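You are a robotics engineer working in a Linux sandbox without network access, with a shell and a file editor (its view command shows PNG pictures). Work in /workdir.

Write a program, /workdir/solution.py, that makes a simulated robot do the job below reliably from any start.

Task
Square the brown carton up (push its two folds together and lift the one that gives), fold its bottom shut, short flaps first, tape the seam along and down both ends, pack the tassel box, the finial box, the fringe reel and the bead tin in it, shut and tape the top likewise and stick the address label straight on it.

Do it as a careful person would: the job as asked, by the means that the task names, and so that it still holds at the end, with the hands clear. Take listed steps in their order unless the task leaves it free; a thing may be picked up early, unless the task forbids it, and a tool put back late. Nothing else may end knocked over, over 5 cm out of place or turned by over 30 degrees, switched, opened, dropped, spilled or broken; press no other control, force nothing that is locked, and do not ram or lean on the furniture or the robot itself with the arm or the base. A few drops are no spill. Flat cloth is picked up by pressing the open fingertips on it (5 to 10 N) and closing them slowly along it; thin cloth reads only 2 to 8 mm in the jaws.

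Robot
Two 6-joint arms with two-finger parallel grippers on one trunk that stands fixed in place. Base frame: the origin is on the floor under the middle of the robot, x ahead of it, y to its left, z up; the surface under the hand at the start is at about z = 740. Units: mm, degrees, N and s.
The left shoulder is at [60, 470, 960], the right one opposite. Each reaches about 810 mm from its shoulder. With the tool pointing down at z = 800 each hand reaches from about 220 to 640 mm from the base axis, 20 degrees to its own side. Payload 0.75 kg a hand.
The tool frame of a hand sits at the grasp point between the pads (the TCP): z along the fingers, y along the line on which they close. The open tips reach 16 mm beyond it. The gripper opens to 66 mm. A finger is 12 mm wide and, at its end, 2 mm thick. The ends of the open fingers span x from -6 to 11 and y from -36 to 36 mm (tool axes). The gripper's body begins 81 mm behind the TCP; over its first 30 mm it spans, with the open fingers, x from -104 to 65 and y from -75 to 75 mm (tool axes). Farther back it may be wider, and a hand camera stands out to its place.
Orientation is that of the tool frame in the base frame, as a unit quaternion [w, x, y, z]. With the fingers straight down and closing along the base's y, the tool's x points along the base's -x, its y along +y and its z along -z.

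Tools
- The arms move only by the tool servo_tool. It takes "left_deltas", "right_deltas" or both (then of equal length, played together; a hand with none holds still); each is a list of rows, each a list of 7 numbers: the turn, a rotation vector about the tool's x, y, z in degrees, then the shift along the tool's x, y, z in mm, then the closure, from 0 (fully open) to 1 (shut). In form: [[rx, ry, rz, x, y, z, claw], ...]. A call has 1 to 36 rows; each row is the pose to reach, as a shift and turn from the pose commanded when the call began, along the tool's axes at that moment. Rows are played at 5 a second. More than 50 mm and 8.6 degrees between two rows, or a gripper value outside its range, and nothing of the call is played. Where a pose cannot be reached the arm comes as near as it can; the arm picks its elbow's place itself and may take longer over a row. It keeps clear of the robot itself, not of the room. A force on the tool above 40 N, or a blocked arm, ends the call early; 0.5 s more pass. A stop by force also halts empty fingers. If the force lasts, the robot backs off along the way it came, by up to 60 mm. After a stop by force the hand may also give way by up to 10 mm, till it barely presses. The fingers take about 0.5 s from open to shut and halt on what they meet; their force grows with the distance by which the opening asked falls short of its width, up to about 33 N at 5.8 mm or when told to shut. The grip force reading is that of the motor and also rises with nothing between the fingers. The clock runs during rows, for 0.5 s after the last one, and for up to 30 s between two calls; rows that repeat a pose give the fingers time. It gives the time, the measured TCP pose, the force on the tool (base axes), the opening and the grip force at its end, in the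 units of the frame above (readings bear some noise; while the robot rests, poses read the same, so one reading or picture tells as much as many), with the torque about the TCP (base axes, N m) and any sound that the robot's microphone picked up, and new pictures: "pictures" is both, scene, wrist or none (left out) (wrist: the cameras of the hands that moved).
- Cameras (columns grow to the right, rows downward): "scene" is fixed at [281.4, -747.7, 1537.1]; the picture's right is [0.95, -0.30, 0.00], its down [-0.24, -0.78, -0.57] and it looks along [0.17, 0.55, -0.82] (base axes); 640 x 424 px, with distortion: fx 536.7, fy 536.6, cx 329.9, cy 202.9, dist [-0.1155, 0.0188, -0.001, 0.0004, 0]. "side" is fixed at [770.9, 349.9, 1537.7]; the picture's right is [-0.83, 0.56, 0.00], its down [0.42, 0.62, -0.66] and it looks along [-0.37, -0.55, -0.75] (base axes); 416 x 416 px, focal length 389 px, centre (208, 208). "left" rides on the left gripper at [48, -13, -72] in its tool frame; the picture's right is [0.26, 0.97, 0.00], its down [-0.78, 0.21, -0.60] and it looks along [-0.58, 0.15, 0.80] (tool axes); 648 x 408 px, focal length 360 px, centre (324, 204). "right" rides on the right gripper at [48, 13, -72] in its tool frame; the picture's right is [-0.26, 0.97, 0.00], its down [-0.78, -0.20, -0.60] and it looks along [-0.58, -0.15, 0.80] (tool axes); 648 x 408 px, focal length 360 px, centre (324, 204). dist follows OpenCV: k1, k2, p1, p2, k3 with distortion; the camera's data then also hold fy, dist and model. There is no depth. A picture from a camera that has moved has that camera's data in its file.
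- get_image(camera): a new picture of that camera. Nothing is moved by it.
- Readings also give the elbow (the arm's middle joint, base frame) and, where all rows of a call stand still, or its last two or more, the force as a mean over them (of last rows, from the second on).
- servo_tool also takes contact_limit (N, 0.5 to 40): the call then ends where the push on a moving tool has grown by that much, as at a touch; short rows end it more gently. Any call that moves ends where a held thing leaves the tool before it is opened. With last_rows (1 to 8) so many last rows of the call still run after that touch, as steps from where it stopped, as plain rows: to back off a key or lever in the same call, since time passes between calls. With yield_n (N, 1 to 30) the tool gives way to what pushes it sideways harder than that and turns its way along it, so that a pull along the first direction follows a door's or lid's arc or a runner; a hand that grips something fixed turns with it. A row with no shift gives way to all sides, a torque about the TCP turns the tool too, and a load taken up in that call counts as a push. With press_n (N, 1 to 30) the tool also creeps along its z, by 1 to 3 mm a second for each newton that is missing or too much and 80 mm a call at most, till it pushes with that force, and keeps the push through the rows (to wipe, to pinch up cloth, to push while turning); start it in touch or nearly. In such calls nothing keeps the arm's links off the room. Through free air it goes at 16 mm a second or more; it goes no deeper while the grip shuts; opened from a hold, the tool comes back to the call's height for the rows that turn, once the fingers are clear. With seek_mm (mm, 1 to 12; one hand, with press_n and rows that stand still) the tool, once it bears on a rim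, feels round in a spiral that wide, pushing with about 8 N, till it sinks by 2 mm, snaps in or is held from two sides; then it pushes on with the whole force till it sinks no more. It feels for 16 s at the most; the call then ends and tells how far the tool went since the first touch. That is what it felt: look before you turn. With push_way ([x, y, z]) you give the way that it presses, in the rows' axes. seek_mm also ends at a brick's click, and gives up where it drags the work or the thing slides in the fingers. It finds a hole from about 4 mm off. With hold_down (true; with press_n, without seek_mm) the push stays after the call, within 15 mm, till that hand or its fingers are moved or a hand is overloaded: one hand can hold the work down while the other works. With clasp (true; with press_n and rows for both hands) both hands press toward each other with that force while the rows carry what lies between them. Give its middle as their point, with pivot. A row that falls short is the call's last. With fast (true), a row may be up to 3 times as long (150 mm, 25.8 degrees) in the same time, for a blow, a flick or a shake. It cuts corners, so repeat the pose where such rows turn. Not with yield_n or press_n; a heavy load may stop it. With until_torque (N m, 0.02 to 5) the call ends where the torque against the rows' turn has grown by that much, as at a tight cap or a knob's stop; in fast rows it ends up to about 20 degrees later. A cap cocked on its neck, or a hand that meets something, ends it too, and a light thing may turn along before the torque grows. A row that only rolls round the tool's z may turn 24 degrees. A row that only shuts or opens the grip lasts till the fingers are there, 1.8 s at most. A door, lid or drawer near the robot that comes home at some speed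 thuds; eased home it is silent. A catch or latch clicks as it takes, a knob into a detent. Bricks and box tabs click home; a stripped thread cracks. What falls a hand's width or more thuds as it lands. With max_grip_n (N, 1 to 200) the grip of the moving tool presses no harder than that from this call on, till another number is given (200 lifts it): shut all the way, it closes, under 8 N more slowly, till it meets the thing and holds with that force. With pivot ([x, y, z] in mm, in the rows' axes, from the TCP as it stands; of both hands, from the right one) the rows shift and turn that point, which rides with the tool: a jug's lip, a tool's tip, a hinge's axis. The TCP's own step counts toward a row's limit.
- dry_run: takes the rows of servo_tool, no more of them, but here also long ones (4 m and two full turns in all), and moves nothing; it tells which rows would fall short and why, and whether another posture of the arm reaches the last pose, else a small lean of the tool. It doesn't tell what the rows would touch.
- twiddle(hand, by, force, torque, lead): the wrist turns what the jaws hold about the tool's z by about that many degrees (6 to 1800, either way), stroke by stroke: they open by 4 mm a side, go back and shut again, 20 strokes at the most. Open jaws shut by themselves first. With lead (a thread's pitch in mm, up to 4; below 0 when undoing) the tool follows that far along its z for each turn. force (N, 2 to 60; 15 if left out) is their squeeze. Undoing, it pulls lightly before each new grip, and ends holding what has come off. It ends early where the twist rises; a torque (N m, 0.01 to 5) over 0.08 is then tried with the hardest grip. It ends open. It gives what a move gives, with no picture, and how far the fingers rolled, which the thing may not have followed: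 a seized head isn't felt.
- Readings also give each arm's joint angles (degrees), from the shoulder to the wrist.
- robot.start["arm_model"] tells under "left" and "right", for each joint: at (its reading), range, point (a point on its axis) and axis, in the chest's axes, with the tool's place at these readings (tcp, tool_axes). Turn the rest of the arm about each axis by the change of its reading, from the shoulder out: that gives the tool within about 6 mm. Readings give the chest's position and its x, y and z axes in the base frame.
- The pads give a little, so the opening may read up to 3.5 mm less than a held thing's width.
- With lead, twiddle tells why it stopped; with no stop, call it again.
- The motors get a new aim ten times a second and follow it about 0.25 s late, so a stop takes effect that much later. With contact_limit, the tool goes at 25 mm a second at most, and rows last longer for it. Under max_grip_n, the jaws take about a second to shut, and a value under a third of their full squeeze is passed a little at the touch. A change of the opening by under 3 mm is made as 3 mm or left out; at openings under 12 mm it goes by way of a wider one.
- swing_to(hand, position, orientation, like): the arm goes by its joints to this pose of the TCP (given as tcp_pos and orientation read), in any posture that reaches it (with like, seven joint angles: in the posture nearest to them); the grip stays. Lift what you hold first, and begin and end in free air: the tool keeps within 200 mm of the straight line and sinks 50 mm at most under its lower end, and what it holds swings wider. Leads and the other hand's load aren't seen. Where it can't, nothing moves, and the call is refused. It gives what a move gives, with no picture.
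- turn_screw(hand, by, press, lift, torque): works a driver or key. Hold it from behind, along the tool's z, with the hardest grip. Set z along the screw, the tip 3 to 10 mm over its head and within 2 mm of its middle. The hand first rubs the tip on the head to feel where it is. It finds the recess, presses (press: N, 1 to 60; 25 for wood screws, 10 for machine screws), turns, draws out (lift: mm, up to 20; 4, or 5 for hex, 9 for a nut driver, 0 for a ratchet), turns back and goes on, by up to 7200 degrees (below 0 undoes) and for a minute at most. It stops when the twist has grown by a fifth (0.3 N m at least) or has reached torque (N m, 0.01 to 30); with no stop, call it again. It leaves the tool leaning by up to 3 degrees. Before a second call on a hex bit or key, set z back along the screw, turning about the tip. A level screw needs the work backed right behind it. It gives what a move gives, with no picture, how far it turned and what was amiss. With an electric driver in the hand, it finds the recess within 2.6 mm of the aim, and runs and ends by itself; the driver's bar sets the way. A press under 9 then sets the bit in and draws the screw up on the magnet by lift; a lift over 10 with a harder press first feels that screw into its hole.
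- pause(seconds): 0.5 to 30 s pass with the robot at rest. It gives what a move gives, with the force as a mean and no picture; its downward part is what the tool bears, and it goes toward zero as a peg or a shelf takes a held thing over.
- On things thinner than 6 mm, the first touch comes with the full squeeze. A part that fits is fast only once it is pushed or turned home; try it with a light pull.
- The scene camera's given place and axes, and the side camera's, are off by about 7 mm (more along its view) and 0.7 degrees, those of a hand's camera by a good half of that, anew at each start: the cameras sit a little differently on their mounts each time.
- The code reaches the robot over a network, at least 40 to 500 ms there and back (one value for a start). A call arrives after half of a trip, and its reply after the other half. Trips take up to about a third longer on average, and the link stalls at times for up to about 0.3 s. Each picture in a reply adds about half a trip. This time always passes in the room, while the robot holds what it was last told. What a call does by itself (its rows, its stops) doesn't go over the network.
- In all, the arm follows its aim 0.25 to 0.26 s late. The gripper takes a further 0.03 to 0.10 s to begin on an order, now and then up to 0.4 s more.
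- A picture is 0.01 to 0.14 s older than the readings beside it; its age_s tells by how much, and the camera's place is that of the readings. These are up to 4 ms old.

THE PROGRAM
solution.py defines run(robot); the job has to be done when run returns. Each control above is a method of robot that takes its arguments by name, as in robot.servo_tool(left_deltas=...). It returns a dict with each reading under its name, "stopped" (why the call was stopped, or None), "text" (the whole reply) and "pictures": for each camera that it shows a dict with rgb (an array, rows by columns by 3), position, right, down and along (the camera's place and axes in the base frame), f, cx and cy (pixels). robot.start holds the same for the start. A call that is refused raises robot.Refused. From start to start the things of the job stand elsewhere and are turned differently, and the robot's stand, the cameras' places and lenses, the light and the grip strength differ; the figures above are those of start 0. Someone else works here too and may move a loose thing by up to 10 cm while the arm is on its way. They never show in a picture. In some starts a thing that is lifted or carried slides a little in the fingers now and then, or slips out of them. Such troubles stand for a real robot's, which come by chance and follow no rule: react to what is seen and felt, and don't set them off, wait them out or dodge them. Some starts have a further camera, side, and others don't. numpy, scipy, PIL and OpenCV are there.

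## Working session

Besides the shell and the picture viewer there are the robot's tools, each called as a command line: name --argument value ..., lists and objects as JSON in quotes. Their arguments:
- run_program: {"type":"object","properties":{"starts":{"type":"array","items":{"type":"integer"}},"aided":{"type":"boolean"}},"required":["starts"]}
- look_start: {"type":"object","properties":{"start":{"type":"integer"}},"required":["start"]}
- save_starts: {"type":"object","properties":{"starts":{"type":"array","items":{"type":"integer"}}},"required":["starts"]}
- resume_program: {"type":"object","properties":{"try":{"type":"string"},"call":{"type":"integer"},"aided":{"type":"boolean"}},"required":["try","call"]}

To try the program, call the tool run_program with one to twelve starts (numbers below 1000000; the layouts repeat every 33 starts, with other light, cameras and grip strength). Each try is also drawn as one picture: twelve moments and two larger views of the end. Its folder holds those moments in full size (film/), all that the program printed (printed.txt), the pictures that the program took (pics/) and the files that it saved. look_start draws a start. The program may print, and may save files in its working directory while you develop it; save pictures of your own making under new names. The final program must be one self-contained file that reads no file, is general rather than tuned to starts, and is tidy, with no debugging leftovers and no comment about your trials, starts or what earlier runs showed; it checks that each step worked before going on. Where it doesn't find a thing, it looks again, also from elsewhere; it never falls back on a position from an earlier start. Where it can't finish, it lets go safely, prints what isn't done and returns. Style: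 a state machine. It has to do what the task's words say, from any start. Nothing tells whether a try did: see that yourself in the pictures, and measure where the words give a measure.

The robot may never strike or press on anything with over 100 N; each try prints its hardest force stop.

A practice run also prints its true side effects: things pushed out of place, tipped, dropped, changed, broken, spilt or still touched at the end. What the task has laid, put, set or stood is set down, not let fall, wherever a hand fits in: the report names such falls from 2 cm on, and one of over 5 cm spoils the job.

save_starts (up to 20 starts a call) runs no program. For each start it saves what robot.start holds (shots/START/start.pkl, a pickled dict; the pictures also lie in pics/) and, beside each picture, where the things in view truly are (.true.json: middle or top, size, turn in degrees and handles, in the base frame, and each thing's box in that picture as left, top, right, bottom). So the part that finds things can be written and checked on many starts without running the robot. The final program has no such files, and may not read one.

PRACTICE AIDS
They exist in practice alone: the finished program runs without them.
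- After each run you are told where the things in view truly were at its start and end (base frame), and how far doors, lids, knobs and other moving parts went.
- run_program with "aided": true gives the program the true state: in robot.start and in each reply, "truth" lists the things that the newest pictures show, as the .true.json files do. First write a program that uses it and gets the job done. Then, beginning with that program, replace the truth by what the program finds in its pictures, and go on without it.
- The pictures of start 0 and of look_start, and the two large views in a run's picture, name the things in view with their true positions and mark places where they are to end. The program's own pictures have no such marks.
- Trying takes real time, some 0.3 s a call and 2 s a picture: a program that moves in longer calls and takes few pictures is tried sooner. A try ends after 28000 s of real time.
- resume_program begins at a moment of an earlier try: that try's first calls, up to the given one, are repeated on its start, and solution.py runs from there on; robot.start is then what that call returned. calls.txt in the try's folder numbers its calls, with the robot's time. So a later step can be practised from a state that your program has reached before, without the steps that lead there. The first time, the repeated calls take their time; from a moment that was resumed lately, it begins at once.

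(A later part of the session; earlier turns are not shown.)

run_program --starts '[18,0,2,5,19,21]' --aided true

```text
start 18: the program ran to its end; ended at 513 s after 250 calls; force stops 0; side effects: order back bottom is still touched; picture: runs/062_start18/film.png
truly, at the start (base frame, mm): brown carton middle [435.0, -115.0, 742.0], turned -90.0 degrees; tassel box middle [305.0, 103.0, 755.0], turned 164.0 degrees; brown carton inside top [390.0, -115.0, 828.0], turned -90.0 degrees; finial box middle [437.0, 223.0, 757.0], turned -154.0 degrees; fringe reel middle [431.0, 52.0, 759.0], turned 13.0 degrees; bead tin middle [343.0, 252.0, 757.0], turned -142.0 degrees; address label middle [540.0, 130.0, 815.0], turned -90.0 degrees; brown carton front bottom flap middle [341.0, -115.0, 742.0], turned to 0.0 degrees (shut 90.0, open 0.0); brown carton left wall middle [435.0, -80.0, 749.0], turned to 2.0 degrees (shut 90.0, open 0.0); brown carton left bottom flap middle [345.0, -80.0, 749.0], turned to 0.0 degrees (shut 90.0, open 0.0); brown carton back wall middle [435.0, -285.0, 752.0], turned to 178.0 degrees (shut 90.0, open 0.0); brown carton back bottom flap middle [341.0, -285.0, 752.0], turned to 0.0 degrees (shut 90.0, open 0.0); brown carton left top flap middle [525.0, -80.0, 749.0], turned to 0.0 degrees (shut 90.0, open 0.0); brown carton front top flap middle [529.0, -115.0, 742.0], turned to 0.0 degrees (shut 90.0, open 0.0); brown carton back top flap middle [529.0, -285.0, 752.0], turned to 0.0 degrees (shut 90.0, open 0.0); label feeder middle [566.0, 130.0, 777.0], turned -90.0 degrees
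truly, at the end (base frame, mm): brown carton middle [330.0, -260.0, 876.0], turned -39.0 degrees; tassel box middle [408.0, 316.0, 755.0], turned 150.0 degrees; finial box middle [437.0, 223.0, 757.0], turned -154.0 degrees; fringe reel middle [529.0, 272.0, 759.0], turned -16.0 degrees; bead tin middle [343.0, 252.0, 757.0], turned -142.0 degrees; address label middle [540.0, 130.0, 815.0], turned -90.0 degrees; brown carton left bottom flap middle [324.0, -143.0, 924.0], turned to 88.2 degrees (shut 90.0, open 0.0); brown carton back bottom flap middle [416.0, -155.0, 947.0], turned to 62.3 degrees (shut 90.0, open 0.0); brown carton left wall middle [290.0, -116.0, 876.0], turned to 90.0 degrees (shut 90.0, open 0.0); brown carton front bottom flap middle [352.0, -233.0, 953.0], turned to 53.4 degrees (shut 90.0, open 0.0); brown carton back wall middle [440.0, -125.0, 876.0], turned to 90.0 degrees (shut 90.0, open 0.0); brown carton right bottom flap middle [446.0, -242.0, 925.0], turned to 88.1 degrees (shut 90.0, open 0.0); brown carton left top flap middle [290.0, -116.0, 786.0], turned to -0.1 degrees (shut 90.0, open 0.0); brown carton back top flap middle [442.0, -123.0, 783.0], turned to -4.5 degrees (shut 90.0, open 0.0); brown carton right wall middle [480.0, -269.0, 876.0], turned to 90.0 degrees (shut 90.0, open 0.0); brown carton front top flap middle [332.0, -258.0, 783.0], turned to 3.8 degrees (shut 90.0, open 0.0)
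truly, parts that move: brown carton front bottom flap turns from 90 (shut) to 0 (open) degrees: 0 at the start, -0.3 to 90.3 on the way, 53.4 at the end; brown carton left wall turns from 90 (shut) to 0 (open) degrees: 2 at the start, 2 to 135 on the way, 90 at the end; brown carton left bottom flap turns from 90 (shut) to 0 (open) degrees: 0 at the start, 0 to 167.8 on the way, 88.2 at the end; brown carton back wall turns from 90 (shut) to 0 (open) degrees: 178 at the start, 45 to 178 on the way, 90 at the end; brown carton back bottom flap turns from 90 (shut) to 0 (open) degrees: 0 at the start, 0 to 90.3 on the way, 62.3 at the end; brown carton left top flap turns from 90 (shut) to 0 (open) degrees: 0 at the start, -0.1 to 0 on the way, -0.1 at the end; brown carton front top flap turns from 90 (shut) to 0 (open) degrees: 0 at the start, -0.2 to 6.1 on the way, 3.8 at the end; brown carton back top flap turns from 90 (shut) to 0 (open) degrees: 0 at the start, -4.8 to 1.7 on the way, -4.5 at the end

start 0: the program ran to its end; ended at 865 s after 408 calls; force stops 0; side effects: none; picture: runs/062_start0/film.png
truly, at the start (base frame, mm): brown carton middle [435.0, -215.0, 742.0], turned -90.0 degrees; tassel box middle [320.0, -10.0, 755.0], turned -2.0 degrees; brown carton inside top [390.0, -215.0, 828.0], turned -90.0 degrees; finial box middle [403.0, 46.0, 757.0], turned 93.0 degrees; fringe reel middle [416.0, -36.0, 759.0], turned -8.0 degrees; bead tin middle [416.0, 168.0, 757.0], turned 120.0 degrees; address label middle [540.0, 30.0, 815.0], turned -90.0 degrees; label feeder middle [566.0, 30.0, 777.0], turned -90.0 degrees; brown carton left bottom flap middle [345.0, -180.0, 749.0], turned to 0.0 degrees (shut 90.0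, open 0.0); brown carton front bottom flap middle [341.0, -215.0, 742.0], turned to 0.0 degrees (shut 90.0, open 0.0); brown carton left wall middle [435.0, -180.0, 749.0], turned to 2.0 degrees (shut 90.0, open 0.0); brown carton back bottom flap middle [341.0, -385.0, 752.0], turned to 0.0 degrees (shut 90.0, open 0.0); brown carton back wall middle [435.0, -385.0, 752.0], turned to 178.0 degrees (shut 90.0, open 0.0); brown carton left top flap middle [525.0, -180.0, 749.0], turned to 0.0 degrees (shut 90.0, open 0.0); brown carton front top flap middle [529.0, -215.0, 742.0], turned to 0.0 degrees (shut 90.0, open 0.0); brown carton right bottom flap middle [345.0, -420.0, 745.0], turned to -0.0 degrees (shut 90.0, open 0.0)
truly, at the end (base frame, mm): brown carton middle [435.0, -95.0, 792.0], turned -43.0 degrees; tassel box middle [421.0, -124.0, 762.0], turned -50.0 degrees; finial box middle [315.0, 171.0, 757.0], turned 133.0 degrees; bead tin middle [373.0, -165.0, 798.0], turned 122.0 degrees; address label middle [540.0, 30.0, 815.0], turned -90.0 degrees; brown carton back top flap middle [316.0, -220.0, 886.0], turned to 1.5 degrees (shut 90.0, open 0.0); brown carton front top flap middle [432.0, -99.0, 886.0], turned to 6.8 degrees (shut 90.0, open 0.0); brown carton left top flap middle [318.0, -104.0, 846.0], turned to 80.3 degrees (shut 90.0, open 0.0); brown carton back wall middle [316.0, -221.0, 792.0], turned to 89.8 degrees (shut 90.0, open 0.0); brown carton right top flap middle [433.0, -212.0, 845.0], turned to 81.9 degrees (shut 90.0, open 0.0); brown carton left wall middle [287.0, -74.0, 792.0], turned to 90.2 degrees (shut 90.0, open 0.0); brown carton left bottom flap middle [318.0, -104.0, 745.0], turned to 89.7 degrees (shut 90.0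, open 0.0); brown carton right wall middle [464.0, -241.0, 792.0], turned to 90.2 degrees (shut 90.0, open 0.0); label feeder middle [566.0, 30.0, 777.0], turned -90.0 degrees; brown carton right bottom flap middle [433.0, -212.0, 745.0], turned to 89.7 degrees (shut 90.0, open 0.0)
truly, parts that move: brown carton left bottom flap turns from 90 (shut) to 0 (open) degrees: 0 at the start, 0 to 167.7 on the way, 89.7 at the end; brown carton front bottom flap turns from 90 (shut) to 0 (open) degrees: 0 at the start, -0.2 to 90.3 on the way, 90.2 at the end; brown carton left wall turns from 90 (shut) to 0 (open) degrees: 2 at the start, 2 to 135 on the way, 90.2 at the end; brown carton back bottom flap turns from 90 (shut) to 0 (open) degrees: 0 at the start, 0 to 90.3 on the way, 90.2 at the end; brown carton back wall turns from 90 (shut) to 0 (open) degrees: 178 at the start, 45 to 178 on the way, 89.8 at the end; brown carton left top flap turns from 90 (shut) to 0 (open) degrees: 0 at the start, 0 to 153.8 on the way, 80.3 at the end; brown carton front top flap turns from 90 (shut) to 0 (open) degrees: 0 at the start, 0 to 17.9 on the way, 6.8 at the end; brown carton right bottom flap turns from 90 (shut) to 0 (open) degrees: -0 at the start, -0 to 158.9 on the way, 89.7 at the end

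start 2: the program ran to its end; ended at 308 s after 165 calls; force stops 1, the hardest at 40 N; side effects: none; picture: runs/062_start2/film.png
truly, at the start (base frame, mm): tassel box middle [284.0, 7.0, 755.0], turned 96.0 degrees; brown carton inside top [460.0, -179.0, 828.0], turned -100.0 degrees; finial box middle [383.0, 15.0, 757.0], turned -130.0 degrees; fringe reel middle [376.0, 284.0, 759.0], turned -137.0 degrees; bead tin middle [343.0, 122.0, 757.0], turned 140.0 degrees; address label middle [510.0, 83.0, 815.0], turned -111.0 degrees; label feeder middle [534.0, 74.0, 777.0], turned -111.0 degrees; brown carton left bottom flap middle [422.0, -137.0, 749.0], turned to 0.0 degrees (shut 90.0, open 0.0); brown carton front bottom flap middle [412.0, -171.0, 742.0], turned to 0.0 degrees (shut 90.0, open 0.0); brown carton back bottom flap middle [382.0, -338.0, 752.0], turned to 0.0 degrees (shut 90.0, open 0.0); brown carton left wall middle [510.0, -152.0, 749.0], turned to 2.0 degrees (shut 90.0, open 0.0); brown carton right bottom flap middle [380.0, -373.0, 745.0], turned to -0.0 degrees (shut 90.0, open 0.0); brown carton back wall middle [475.0, -354.0, 752.0], turned to 178.0 degrees (shut 90.0, open 0.0); brown carton right wall middle [468.0, -389.0, 745.0], turned to 2.0 degrees (shut 90.0, open 0.0); brown carton left top flap middle [599.0, -168.0, 749.0], turned to 0.0 degrees (shut 90.0, open 0.0); brown carton front top flap middle [596.0, -203.0, 742.0], turned to 0.0 degrees (shut 90.0, open 0.0)
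truly, at the end (base frame, mm): brown carton middle [348.0, -183.0, 876.0], turned -7.0 degrees; tassel box middle [510.0, 232.0, 755.0], turned 151.0 degrees; finial box middle [336.0, 200.0, 757.0], turned 135.0 degrees; fringe reel middle [376.0, 284.0, 759.0], turned -137.0 degrees; bead tin middle [431.0, 187.0, 757.0], turned 93.0 degrees; address label middle [510.0, 83.0, 815.0], turned -111.0 degrees; brown carton left bottom flap middle [285.0, -102.0, 966.0], turned to 1.4 degrees (shut 90.0, open 0.0); brown carton back bottom flap middle [462.0, -53.0, 970.0], turned to -0.3 degrees (shut 90.0, open 0.0); brown carton front bottom flap middle [348.0, -183.0, 970.0], turned to 0.4 degrees (shut 90.0, open 0.0); brown carton left wall middle [285.0, -101.0, 876.0], turned to 55.5 degrees (shut 90.0, open 0.0); brown carton back wall middle [462.0, -53.0, 876.0], turned to 124.5 degrees (shut 90.0, open 0.0); brown carton right bottom flap middle [525.0, -134.0, 966.0], turned to 1.2 degrees (shut 90.0, open 0.0); brown carton left top flap middle [285.0, -101.0, 787.0], turned to -0.0 degrees (shut 90.0, open 0.0); brown carton back top flap middle [462.0, -54.0, 783.0], turned to 0.8 degrees (shut 90.0, open 0.0); brown carton right wall middle [526.0, -135.0, 876.0], turned to 55.5 degrees (shut 90.0, open 0.0); red tape gun middle [504.0, -564.0, 769.0], turned -18.0 degrees
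truly, parts that move: brown carton left bottom flap turns from 90 (shut) to 0 (open) degrees: 0 at the start, -2.9 to 1.5 on the way, 1.4 at the end; brown carton front bottom flap turns from 90 (shut) to 0 (open) degrees: 0 at the start, -1.2 to 3.7 on the way, 0.4 at the end; brown carton back bottom flap turns from 90 (shut) to 0 (open) degrees: 0 at the start, -1.5 to 5.5 on the way, -0.3 at the end; brown carton left wall turns from 90 (shut) to 0 (open) degrees: 2 at the start, 2 to 135 on the way, 55.5 at the end; brown carton right bottom flap turns from 90 (shut) to 0 (open) degrees: -0 at the start, -0 to 2.9 on the way, 1.2 at the end; brown carton back wall turns from 90 (shut) to 0 (open) degrees: 178 at the start, 45 to 178 on the way, 124.5 at the end; brown carton right wall turns from 90 (shut) to 0 (open) degrees: 2 at the start, 2 to 135 on the way, 55.5 at the end; brown carton left top flap turns from 90 (shut) to 0 (open) degrees: 0 at the start, 0 to 0 on the way, -0 at the end

start 5: the program ran to its end; ended at 630 s after 273 calls; force stops 0; side effects: order back bottom is still touched; picture: runs/062_start5/film.png
truly, at the start (base frame, mm): brown carton middle [485.0, -165.0, 742.0], turned -90.0 degrees; tassel box middle [337.0, 8.0, 755.0], turned 41.0 degrees; brown carton inside top [440.0, -165.0, 828.0], turned -90.0 degrees; finial box middle [376.0, 153.0, 757.0], turned -154.0 degrees; fringe reel middle [458.0, 59.0, 759.0], turned 89.0 degrees; bead tin middle [528.0, 212.0, 757.0], turned 35.0 degrees; address label middle [590.0, 80.0, 815.0], turned -90.0 degrees; brown carton front bottom flap middle [391.0, -165.0, 742.0], turned to 0.0 degrees (shut 90.0, open 0.0); brown carton left bottom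 flap middle [395.0, -130.0, 749.0], turned to 0.0 degrees (shut 90.0, open 0.0); brown carton back bottom flap middle [391.0, -335.0, 752.0], turned to 0.0 degrees (shut 90.0, open 0.0); brown carton left wall middle [485.0, -130.0, 749.0], turned to 2.0 degrees (shut 90.0, open 0.0); brown carton back wall middle [485.0, -335.0, 752.0], turned to 178.0 degrees (shut 90.0, open 0.0); brown carton right bottom flap middle [395.0, -370.0, 745.0], turned to -0.0 degrees (shut 90.0, open 0.0); brown carton right wall middle [485.0, -370.0, 745.0], turned to 2.0 degrees (shut 90.0, open 0.0); brown carton left top flap middle [575.0, -130.0, 749.0], turned to 0.0 degrees (shut 90.0, open 0.0); brown carton front top flap middle [579.0, -165.0, 742.0], turned to 0.0 degrees (shut 90.0, open 0.0)
truly, at the end (base frame, mm): brown carton middle [323.0, -254.0, 876.0], turned -41.0 degrees; tassel box middle [449.0, 272.0, 755.0], turned 150.0 degrees; finial box middle [393.0, 200.0, 757.0], turned 135.0 degrees; fringe reel middle [555.0, 307.0, 759.0], turned 119.0 degrees; bead tin middle [528.0, 212.0, 757.0], turned 35.0 degrees; address label middle [590.0, 80.0, 815.0], turned -90.0 degrees; brown carton left bottom flap middle [321.0, -137.0, 924.0], turned to 88.5 degrees (shut 90.0, open 0.0); brown carton back bottom flap middle [414.0, -150.0, 950.0], turned to 57.3 degrees (shut 90.0, open 0.0); brown carton left wall middle [288.0, -108.0, 876.0], turned to 89.7 degrees (shut 90.0, open 0.0); brown carton front bottom flap middle [346.0, -227.0, 953.0], turned to 53.4 degrees (shut 90.0, open 0.0); brown carton back wall middle [437.0, -123.0, 876.0], turned to 90.3 degrees (shut 90.0, open 0.0); brown carton right bottom flap middle [440.0, -240.0, 925.0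], turned to 88.0 degrees (shut 90.0, open 0.0); brown carton left top flap middle [288.0, -109.0, 786.0], turned to 0.5 degrees (shut 90.0, open 0.0); brown carton back top flap middle [438.0, -121.0, 783.0], turned to -2.4 degrees (shut 90.0, open 0.0); brown carton right wall middle [472.0, -268.0, 876.0], turned to 89.7 degrees (shut 90.0, open 0.0); brown carton front top flap middle [325.0, -252.0, 783.0], turned to 3.2 degrees (shut 90.0, open 0.0)
truly, parts that move: brown carton front bottom flap turns from 90 (shut) to 0 (open) degrees: 0 at the start, 0 to 90.3 on the way, 53.4 at the end; brown carton left bottom flap turns from 90 (shut) to 0 (open) degrees: 0 at the start, 0 to 167 on the way, 88.5 at the end; brown carton back bottom flap turns from 90 (shut) to 0 (open) degrees: 0 at the start, 0 to 90.3 on the way, 57.3 at the end; brown carton left wall turns from 90 (shut) to 0 (open) degrees: 2 at the start, 2 to 135 on the way, 89.7 at the end; brown carton back wall turns from 90 (shut) to 0 (open) degrees: 178 at the start, 45 to 178 on the way, 90.3 at the end; brown carton right bottom flap turns from 90 (shut) to 0 (open) degrees: -0 at the start, -0 to 158.9 on the way, 88 at the end; brown carton right wall turns from 90 (shut) to 0 (open) degrees: 2 at the start, 2 to 135 on the way, 89.7 at the end; brown carton left top flap turns from 90 (shut) to 0 (open) degrees: 0 at the start, 0 to 0.5 on the way, 0.5 at the end

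start 19: the program ran to its end; ended at 3834 s after 2593 calls; force stops 3, the hardest at 43 N; side effects: none; picture: runs/062_start19/film.png
truly, at the start (base frame, mm): brown carton middle [414.0, -144.0, 742.0], turned -70.0 degrees; tassel box middle [308.0, 151.0, 755.0], turned 73.0 degrees; brown carton inside top [373.0, -159.0, 828.0], turned -70.0 degrees; finial box middle [297.0, 273.0, 757.0], turned 95.0 degrees; fringe reel middle [405.0, 111.0, 759.0], turned 97.0 degrees; bead tin middle [456.0, 207.0, 757.0], turned -106.0 degrees; address label middle [568.0, 132.0, 815.0], turned -107.0 degrees; brown carton left bottom flap middle [318.0, -141.0, 749.0], turned to 0.0 degrees (shut 90.0, open 0.0); brown carton front bottom flap middle [326.0, -176.0, 742.0], turned to 0.0 degrees (shut 90.0, open 0.0); brown carton left wall middle [402.0, -111.0, 749.0], turned to 2.0 degrees (shut 90.0, open 0.0); label feeder middle [593.0, 124.0, 777.0], turned -107.0 degrees; brown carton left top flap middle [487.0, -80.0, 749.0], turned to 0.0 degrees (shut 90.0, open 0.0); brown carton back bottom flap middle [384.0, -335.0, 752.0], turned to 0.0 degrees (shut 90.0, open 0.0); brown carton back wall middle [473.0, -303.0, 752.0], turned to 178.0 degrees (shut 90.0, open 0.0); brown carton front top flap middle [503.0, -111.0, 742.0], turned to 0.0 degrees (shut 90.0, open 0.0); brown carton back top flap middle [561.0, -271.0, 752.0], turned to 0.0 degrees (shut 90.0, open 0.0)
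truly, at the end (base frame, mm): brown carton middle [334.0, -189.0, 876.0], turned -12.0 degrees; tassel box middle [394.0, 287.0, 755.0], turned 149.0 degrees; brown carton inside top [352.0, -105.0, 921.0], turned -12.0 degrees; finial box middle [297.0, 273.0, 757.0], turned 95.0 degrees; fringe reel middle [373.0, 193.0, 793.0], turned 153.0 degrees; bead tin middle [385.0, 184.0, 757.0], turned -105.0 degrees; address label middle [568.0, 132.0, 815.0], turned -107.0 degrees; brown carton left bottom flap middle [275.0, -101.0, 966.0], turned to 1.4 degrees (shut 90.0, open 0.0); brown carton back bottom flap middle [453.0, -63.0, 970.0], turned to -1.2 degrees (shut 90.0, open 0.0); brown carton front bottom flap middle [334.0, -190.0, 970.0], turned to -0.5 degrees (shut 90.0, open 0.0); brown carton left wall middle [275.0, -101.0, 876.0], turned to 57.6 degrees (shut 90.0, open 0.0); brown carton back wall middle [453.0, -64.0, 876.0], turned to 122.4 degrees (shut 90.0, open 0.0); brown carton right bottom flap middle [512.0, -152.0, 966.0], turned to 1.2 degrees (shut 90.0, open 0.0); brown carton left top flap middle [275.0, -101.0, 787.0], turned to 0.3 degrees (shut 90.0, open 0.0); brown carton right wall middle [512.0, -152.0, 876.0], turned to 57.6 degrees (shut 90.0, open 0.0); red tape gun middle [436.0, -531.0, 769.0], turned 4.0 degrees
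truly, parts that move: brown carton left bottom flap turns from 90 (shut) to 0 (open) degrees: 0 at the start, 0 to 1.8 on the way, 1.4 at the end; brown carton front bottom flap turns from 90 (shut) to 0 (open) degrees: 0 at the start, -0.8 to 1 on the way, -0.5 at the end; brown carton left wall turns from 90 (shut) to 0 (open) degrees: 2 at the start, 2 to 134.7 on the way, 57.6 at the end; brown carton left top flap turns from 90 (shut) to 0 (open) degrees: 0 at the start, 0 to 0.3 on the way, 0.3 at the end; brown carton back bottom flap turns from 90 (shut) to 0 (open) degrees: 0 at the start, -1.9 to 0.9 on the way, -1.2 at the end; brown carton back wall turns from 90 (shut) to 0 (open) degrees: 178 at the start, 45.3 to 178 on the way, 122.4 at the end; brown carton front top flap turns from 90 (shut) to 0 (open) degrees: 0 at the start, -3.3 to 0.4 on the way, 0.4 at the end; brown carton back top flap turns from 90 (shut) to 0 (open) degrees: 0 at the start, 0 to 0.9 on the way, 0.8 at the end

start 21: the program did not end by itself; ended at 10345 s after 6543 calls; force stops 0; side effects: none; picture: runs/062_start21/film.png
truly, at the start (base frame, mm): brown carton middle [438.0, -93.0, 742.0], turned -85.0 degrees; tassel box middle [400.0, 104.0, 755.0], turned -61.0 degrees; brown carton inside top [394.0, -97.0, 828.0], turned -85.0 degrees; finial box middle [382.0, 303.0, 757.0], turned -83.0 degrees; fringe reel middle [528.0, 102.0, 759.0], turned -174.0 degrees; bead tin middle [487.0, 220.0, 757.0], turned 124.0 degrees; address label middle [598.0, 219.0, 815.0], turned -76.0 degrees; brown carton left bottom flap middle [345.0, -66.0, 749.0], turned to 0.0 degrees (shut 90.0, open 0.0); brown carton front bottom flap middle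 [345.0, -102.0, 742.0], turned to 0.0 degrees (shut 90.0, open 0.0); brown carton left wall middle [435.0, -58.0, 749.0], turned to 2.0 degrees (shut 90.0, open 0.0); brown carton back bottom flap middle [361.0, -271.0, 752.0], turned to 0.0 degrees (shut 90.0, open 0.0); brown carton back wall middle [454.0, -262.0, 752.0], turned to 178.0 degrees (shut 90.0, open 0.0); brown carton left top flap middle [524.0, -50.0, 749.0], turned to 0.0 degrees (shut 90.0, open 0.0); brown carton front top flap middle [532.0, -84.0, 742.0], turned to 0.0 degrees (shut 90.0, open 0.0); brown carton back top flap middle [548.0, -253.0, 752.0], turned to 0.0 degrees (shut 90.0, open 0.0); label feeder middle [624.0, 225.0, 777.0], turned -76.0 degrees
truly, at the end (base frame, mm): brown carton middle [340.0, -161.0, 876.0], turned 7.0 degrees; tassel box middle [478.0, 311.0, 755.0], turned -15.0 degrees; brown carton inside top [329.0, -75.0, 921.0], turned 7.0 degrees; finial box middle [382.0, 303.0, 757.0], turned -83.0 degrees; fringe reel middle [583.0, 360.0, 759.0], turned -158.0 degrees; bead tin middle [487.0, 220.0, 757.0], turned 124.0 degrees; address label middle [598.0, 219.0, 815.0], turned -76.0 degrees; brown carton front bottom flap middle [340.0, -162.0, 970.0], turned to -1.2 degrees (shut 90.0, open 0.0); brown carton back bottom flap middle [395.0, 4.0, 970.0], turned to -0.8 degrees (shut 90.0, open 0.0); brown carton right bottom flap middle [487.0, -64.0, 966.0], turned to 1.3 degrees (shut 90.0, open 0.0); brown carton left bottom flap middle [247.0, -94.0, 966.0], turned to 1.2 degrees (shut 90.0, open 0.0); brown carton back wall middle [395.0, 3.0, 876.0], turned to 116.3 degrees (shut 90.0, open 0.0); brown carton right wall middle [488.0, -64.0, 876.0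], turned to 63.7 degrees (shut 90.0, open 0.0); brown carton left wall middle [247.0, -94.0, 876.0], turned to 63.7 degrees (shut 90.0, open 0.0); brown carton back top flap middle [395.0, 2.0, 783.0], turned to 1.2 degrees (shut 90.0, open 0.0); brown carton front top flap middle [340.0, -161.0, 783.0], turned to 0.2 degrees (shut 90.0, open 0.0)
truly, parts that move: brown carton left bottom flap turns from 90 (shut) to 0 (open) degrees: 0 at the start, 0 to 1.2 on the way, 1.2 at the end; brown carton front bottom flap turns from 90 (shut) to 0 (open) degrees: 0 at the start, -3 to 0.1 on the way, -1.2 at the end; brown carton left wall turns from 90 (shut) to 0 (open) degrees: 2 at the start, 2 to 135 on the way, 63.7 at the end; brown carton back bottom flap turns from 90 (shut) to 0 (open) degrees: 0 at the start, -0.8 to 0 on the way, -0.8 at the end; brown carton back wall turns from 90 (shut) to 0 (open) degrees: 178 at the start, 45 to 178 on the way, 116.3 at the end; brown carton left top flap turns from 90 (shut) to 0 (open) degrees: 0 at the start, 0 to 0 on the way, -0 at the end; brown carton front top flap turns from 90 (shut) to 0 (open) degrees: 0 at the start, -1.8 to 0.2 on the way, 0.2 at the end; brown carton back top flap turns from 90 (shut) to 0 (open) degrees: 0 at the start, 0 to 1.2 on the way, 1.2 at the end
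```

```bash
cd /workdir; ls; wc -l src/*.py
```

```text
__pycache__
dev
dry.py
dryall.sh
lg.sh
lib
mk.sh
mont.py
mv.py
pics
runs
sh.sh
shots
solution.py
src
start0
truth.py
v
zoom.py
  145 src/10_geometry.py
  376 src/20_arms.py
  288 src/30_seeing.py
   74 src/35_things.py
   79 src/38_survey.py
   51 src/39_scene.py
  212 src/40_carton.py
  108 src/50_tape.py
  108 src/60_goods.py
   57 src/70_label.py
  115 src/80_places.py
  260 src/85_job.py
 1873 total
```

```bash
cd /workdir; cat src/85_job.py
```

```text
# ---------------------------------------------------------------- the job

FOLD_PUSH = 17.0  # N at the first try
STARTED = 10.0  # degrees between the walls, from which a light push opens them further
SQUARED = 60.0  # degrees between the walls, from which the clasp does the rest
SHUT = 78.0  # degrees of a flap
TRIES = 4


class Job:
    """A state machine. A state checks whether its step is done and names the next state; else it acts and comes again."""

    def __init__(self, link):
        self.robot = Robot(link)
        self.scene = Scene(self.robot)
        self.table = self.plan = self.gun_home = self.hold = None
        self.end = "bottom"  # of the carton, which is being closed
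        self.doubts = []  # the looks that the carton may have since it was handled
        self.packed = []
        self.tries = Counter()

    def run(self):
        state = self.survey
        while state:
            try:
                state = state()
            except Trouble as why:
                print(f"{state.__name__}: {why}")
                self.recover()
            except GiveUp as why:
                print(f"Not done, from '{state.__name__}' on: {why}")
                break

    def attempt(self, step, most=TRIES):
        self.tries[step, self.end] += 1
        if self.tries[step, self.end] > most:
            raise GiveUp(f"cannot {step}")
        return self.tries[step, self.end]

    def recover(self):
        robot = self.robot
        for arm in robot.arms.values():
            if len(arm.carried) and arm.gap < 10:
                arm.empty()
        robot.move({name: Way(arm.pose @ Pose((0, 0, -20))) for name, arm in robot.arms.items()}, speed=60, may_stop=True)
        robot.move({name: Way(arm.hover(arm.goal, min(980 - arm.pose.p[2], 120))) for name, arm in robot.arms.items()}, speed=100, may_stop=True)

    # The carton

    def carton(self, hands=HANDS):
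        """The carton; it is looked at anew if it has been handled."""
        if self.doubts:
            robot, middle = self.robot, np.vstack(self.scene["carton"].parts()).mean(0)
            shots = look_from(robot, **{name: carton_view(robot, robot.arms[name], middle) for name in hands})
            if not self.scene.see("carton", shots, self.doubts):
                self.scene.search("carton", self.doubts)
            self.doubts, self.shots = [], shots
        return self.scene["carton"]

    def expect(self, place, *looks):
        self.scene.note("carton", Thing(looks[0], *place[:3]))
        self.doubts = list(looks)

    def stance(self, place=None):
        x, y, yaw = self.carton().values[:3] if place is None else place
        return vec(x, y, STANDING[self.end], yaw, 180 * (self.end == "bottom"))

    def bring_to(self, place, within=(14, 14, 6)):
        """Slides the standing carton to a place."""
        while (np.abs(self.carton().values[:3] - place) > within).any():
            self.attempt("slide the carton", 8)
            look, start = self.carton().look, self.stance()
            self.doubts = [look]
            slide_carton(self.robot, start, self.stance(place))
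            self.expect(place, look)

    # The goods

    def fetch(self, name):
        def hover(place):
            self.hold = hold_for(self.robot, name, place)
            stand_by(self.robot, self.robot.other(self.hold.arm))
            self.hold.hover(place)
            return self.hold.arm

        if not self.holding():
            place = self.scene.approach(name, hover)
            self.hold.pick(place)

    def holding(self):
        return self.hold is not None and len(self.hold.arm.carried) > 0 and not self.holding_gun()

    def holding_gun(self):
        return self.robot.right.load[0] > 0

    def set_aside(self):
        """Puts the good that is held where the work leaves it alone; the right hand only hands it on."""
        hold = self.hold
        place = self.plan.parking(hold.name, self.table, hold.arm)
        self.scene.note(hold.name, Thing(LOOKS[hold.name], *place))
        solid = self.robot.things.pop(hold.name)
        hold.put(on_table(*place))
        self.robot.things[hold.name] = solid

    # The states

    def survey(self):
        self.attempt("make out the things on the table", 2)
        robot, scene = self.robot, self.scene
        for arm in robot.arms.values():
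            robot.swing(arm, arm.read)
        shots = look_round(robot)
        for name, thing in calibrate(shots, list(robot.arms.values())).items():
            scene.note(name, thing)
        for name in LOOKS:
            if name not in scene.things:
                scene.search(name)
        self.table = table_in(shots, scene.things.values())
        return self.make_room

    def make_room(self):
        """Sets aside the goods that are in the way, and draws the flat carton to where both hands can open it."""
        carton = self.carton()
        self.plan = plan = Plan(self.scene)
        plan.choose_opening()
        for name in [self.hold.name] if self.holding() else plan.in_the_way():
            self.attempt(f"set the {name} aside")
            self.fetch(name)
            self.set_aside()
            return self.make_room
        if plan.drag and self.tries["drag the carton", self.end] < TRIES:
            self.attempt("drag the carton")
            self.doubts = [carton.look]
            drag_carton(self.robot, carton.place, plan.drag)
            self.expect(plan.opening, lying_look(FLAT, 1))
            return self.make_room
        return self.square_up

    def square_up(self):
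        carton = self.carton()
        wall = carton.values[3]
        if wall > SQUARED:
            return self.stand_up
        if wall < STARTED:
            tries = self.attempt("make the folds give", 6)
            self.doubts = looks = [lying_look(angle, 8) for angle in (20, 4)]
            start_folds(self.robot, carton.place, max(wall, FLAT), min(FOLD_PUSH + 4 * (tries - 1), 32))
        else:
            self.attempt("square the carton up")
            self.doubts = looks = [lying_look(angle, 10) for angle in (74, 45, 20)]
            square_carton(self.robot, carton.place, wall)
        self.expect(carton.values, *looks)
        return self.square_up

    def stand_up(self):
        carton = self.carton()
        if len(carton.values) > 4:
            return self.fold_short
        self.attempt("stand the carton on its top")
        self.doubts = looks = [standing_look("bottom", 0, 0), lying_look(74, 10)]
        wall = carton.values[3]
        turn_carton(self.robot, lying_stance(*carton.values), self.stance(STANDING_PLACE), (0, 180), (20, -15),
                    25 + 55 / np.tan(np.radians(wall)))
        self.expect(STANDING_PLACE, *looks)
        return self.stand_up

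    def fold_short(self):
        if self.carton().values[[5, 7]].min() > 75:
            return self.fold_long
        self.attempt("fold the short flaps")
        self.bring_to(STANDING_PLACE if self.end == "bottom" else PACKING_PLACE, (25, 25, 12))
        place, seam = self.carton().values, seam_of(self.stance())
        self.doubts = [standing_look(self.end, short, 0) for short in (0, 45)]
        if fold_short_flaps(self.robot, seam, self.end == "bottom"):
            self.expect(place, standing_look(self.end, 90, 0))
        return self.fold_short

    def fold_long(self):
        self.attempt("fold the long flaps", 6)
        self.bring_to(self.plan.closing)
        place, seam = self.carton().values, seam_of(self.stance())
        self.doubts = sprung = [standing_look(self.end, 90, *longs) for longs in product((45, 0), repeat=2)]
        fold_long_flaps(self.robot, seam, dict(zip(HANDS, place[[4, 6]])))
        self.expect(place, standing_look(self.end, 90, 90), *sprung)
        return self.tape

    def tape(self):
        """The left hand holds the long flaps down till the tape does."""
        robot, scene = self.robot, self.scene
        if self.holding_gun():
            return self.put_gun_back
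        if self.carton(["right"]).values[[4, 6]].min() < SHUT or not robot.left.push.any():
            return self.fold_long
        self.attempt("tape the seam")
        seam, gun = seam_of(self.stance()), scene.approach("tape gun", lambda place: hover_over_gun(robot, place))
        grip, joints = take_gun(robot, gun)
        self.gun_home = self.gun_home or (scene["tape gun"], joints)
        scene.forget("tape gun")
        self.doubts = [standing_look(self.end, 90, long) for long in (90, 45)]
        if robot.left.push.any():
            tape_seam(robot, seam, grip)
        return self.put_gun_back

    def put_gun_back(self):
        if self.holding_gun():
            self.attempt("put the tape gun back", 8)
            thing, joints = self.gun_home
            stand_by(self.robot, self.robot.left)
            return_gun(self.robot, joints)
            self.scene.note("tape gun", thing)
        return self.check_tape

    def check_tape(self):
        if self.carton().values[[4, 6]].min() < SHUT:
            return self.fold_long
        return self.turn_over if self.end == "bottom" else self.label

    def turn_over(self):
        self.attempt("turn the carton over")
        self.bring_to(self.plan.turning, (20, 20, 6))
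        start = self.stance()
        self.end = "top"
        self.doubts = looks = [standing_look("top", 0, 0)]
        turn_carton(self.robot, start, self.stance(self.plan.turning), range(-30, 31, 10), (0, 25))
        self.expect(self.plan.turning, *looks)
        return self.pack

    def pack(self):
        for name in GOODS:
            if name not in self.packed:
                self.attempt(f"pack the {name}")
                self.bring_to(PACKING_PLACE, (15, 15, 8))
                stance = self.stance()
                self.fetch(name)
                if not self.hold.fit_to_stow:
                    self.set_aside()
                    return self.pack
                self.scene.forget(name)
                self.doubts = [self.carton().look]
                stow(self.robot, name, stance)
                self.packed.append(name)
                return self.pack
        return self.fold_short

    def label(self):
        robot, scene = self.robot, self.scene
        self.attempt("stick the label on", 2)
        spot = seam_of(self.stance()) @ LABEL_SPOT
        label = scene.approach("label", lambda place: hover_over_label(robot, place))
        label = label.shifted(LABEL[2] * UP)
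        grip = label_grip(robot, label, spot)
        take_label(robot, label, grip, spot)
        stick_label(robot, spot, grip)
        self.doubts = [self.carton().look]
        self.carton()
        return None


def run(robot):
    Job(robot).run()
```

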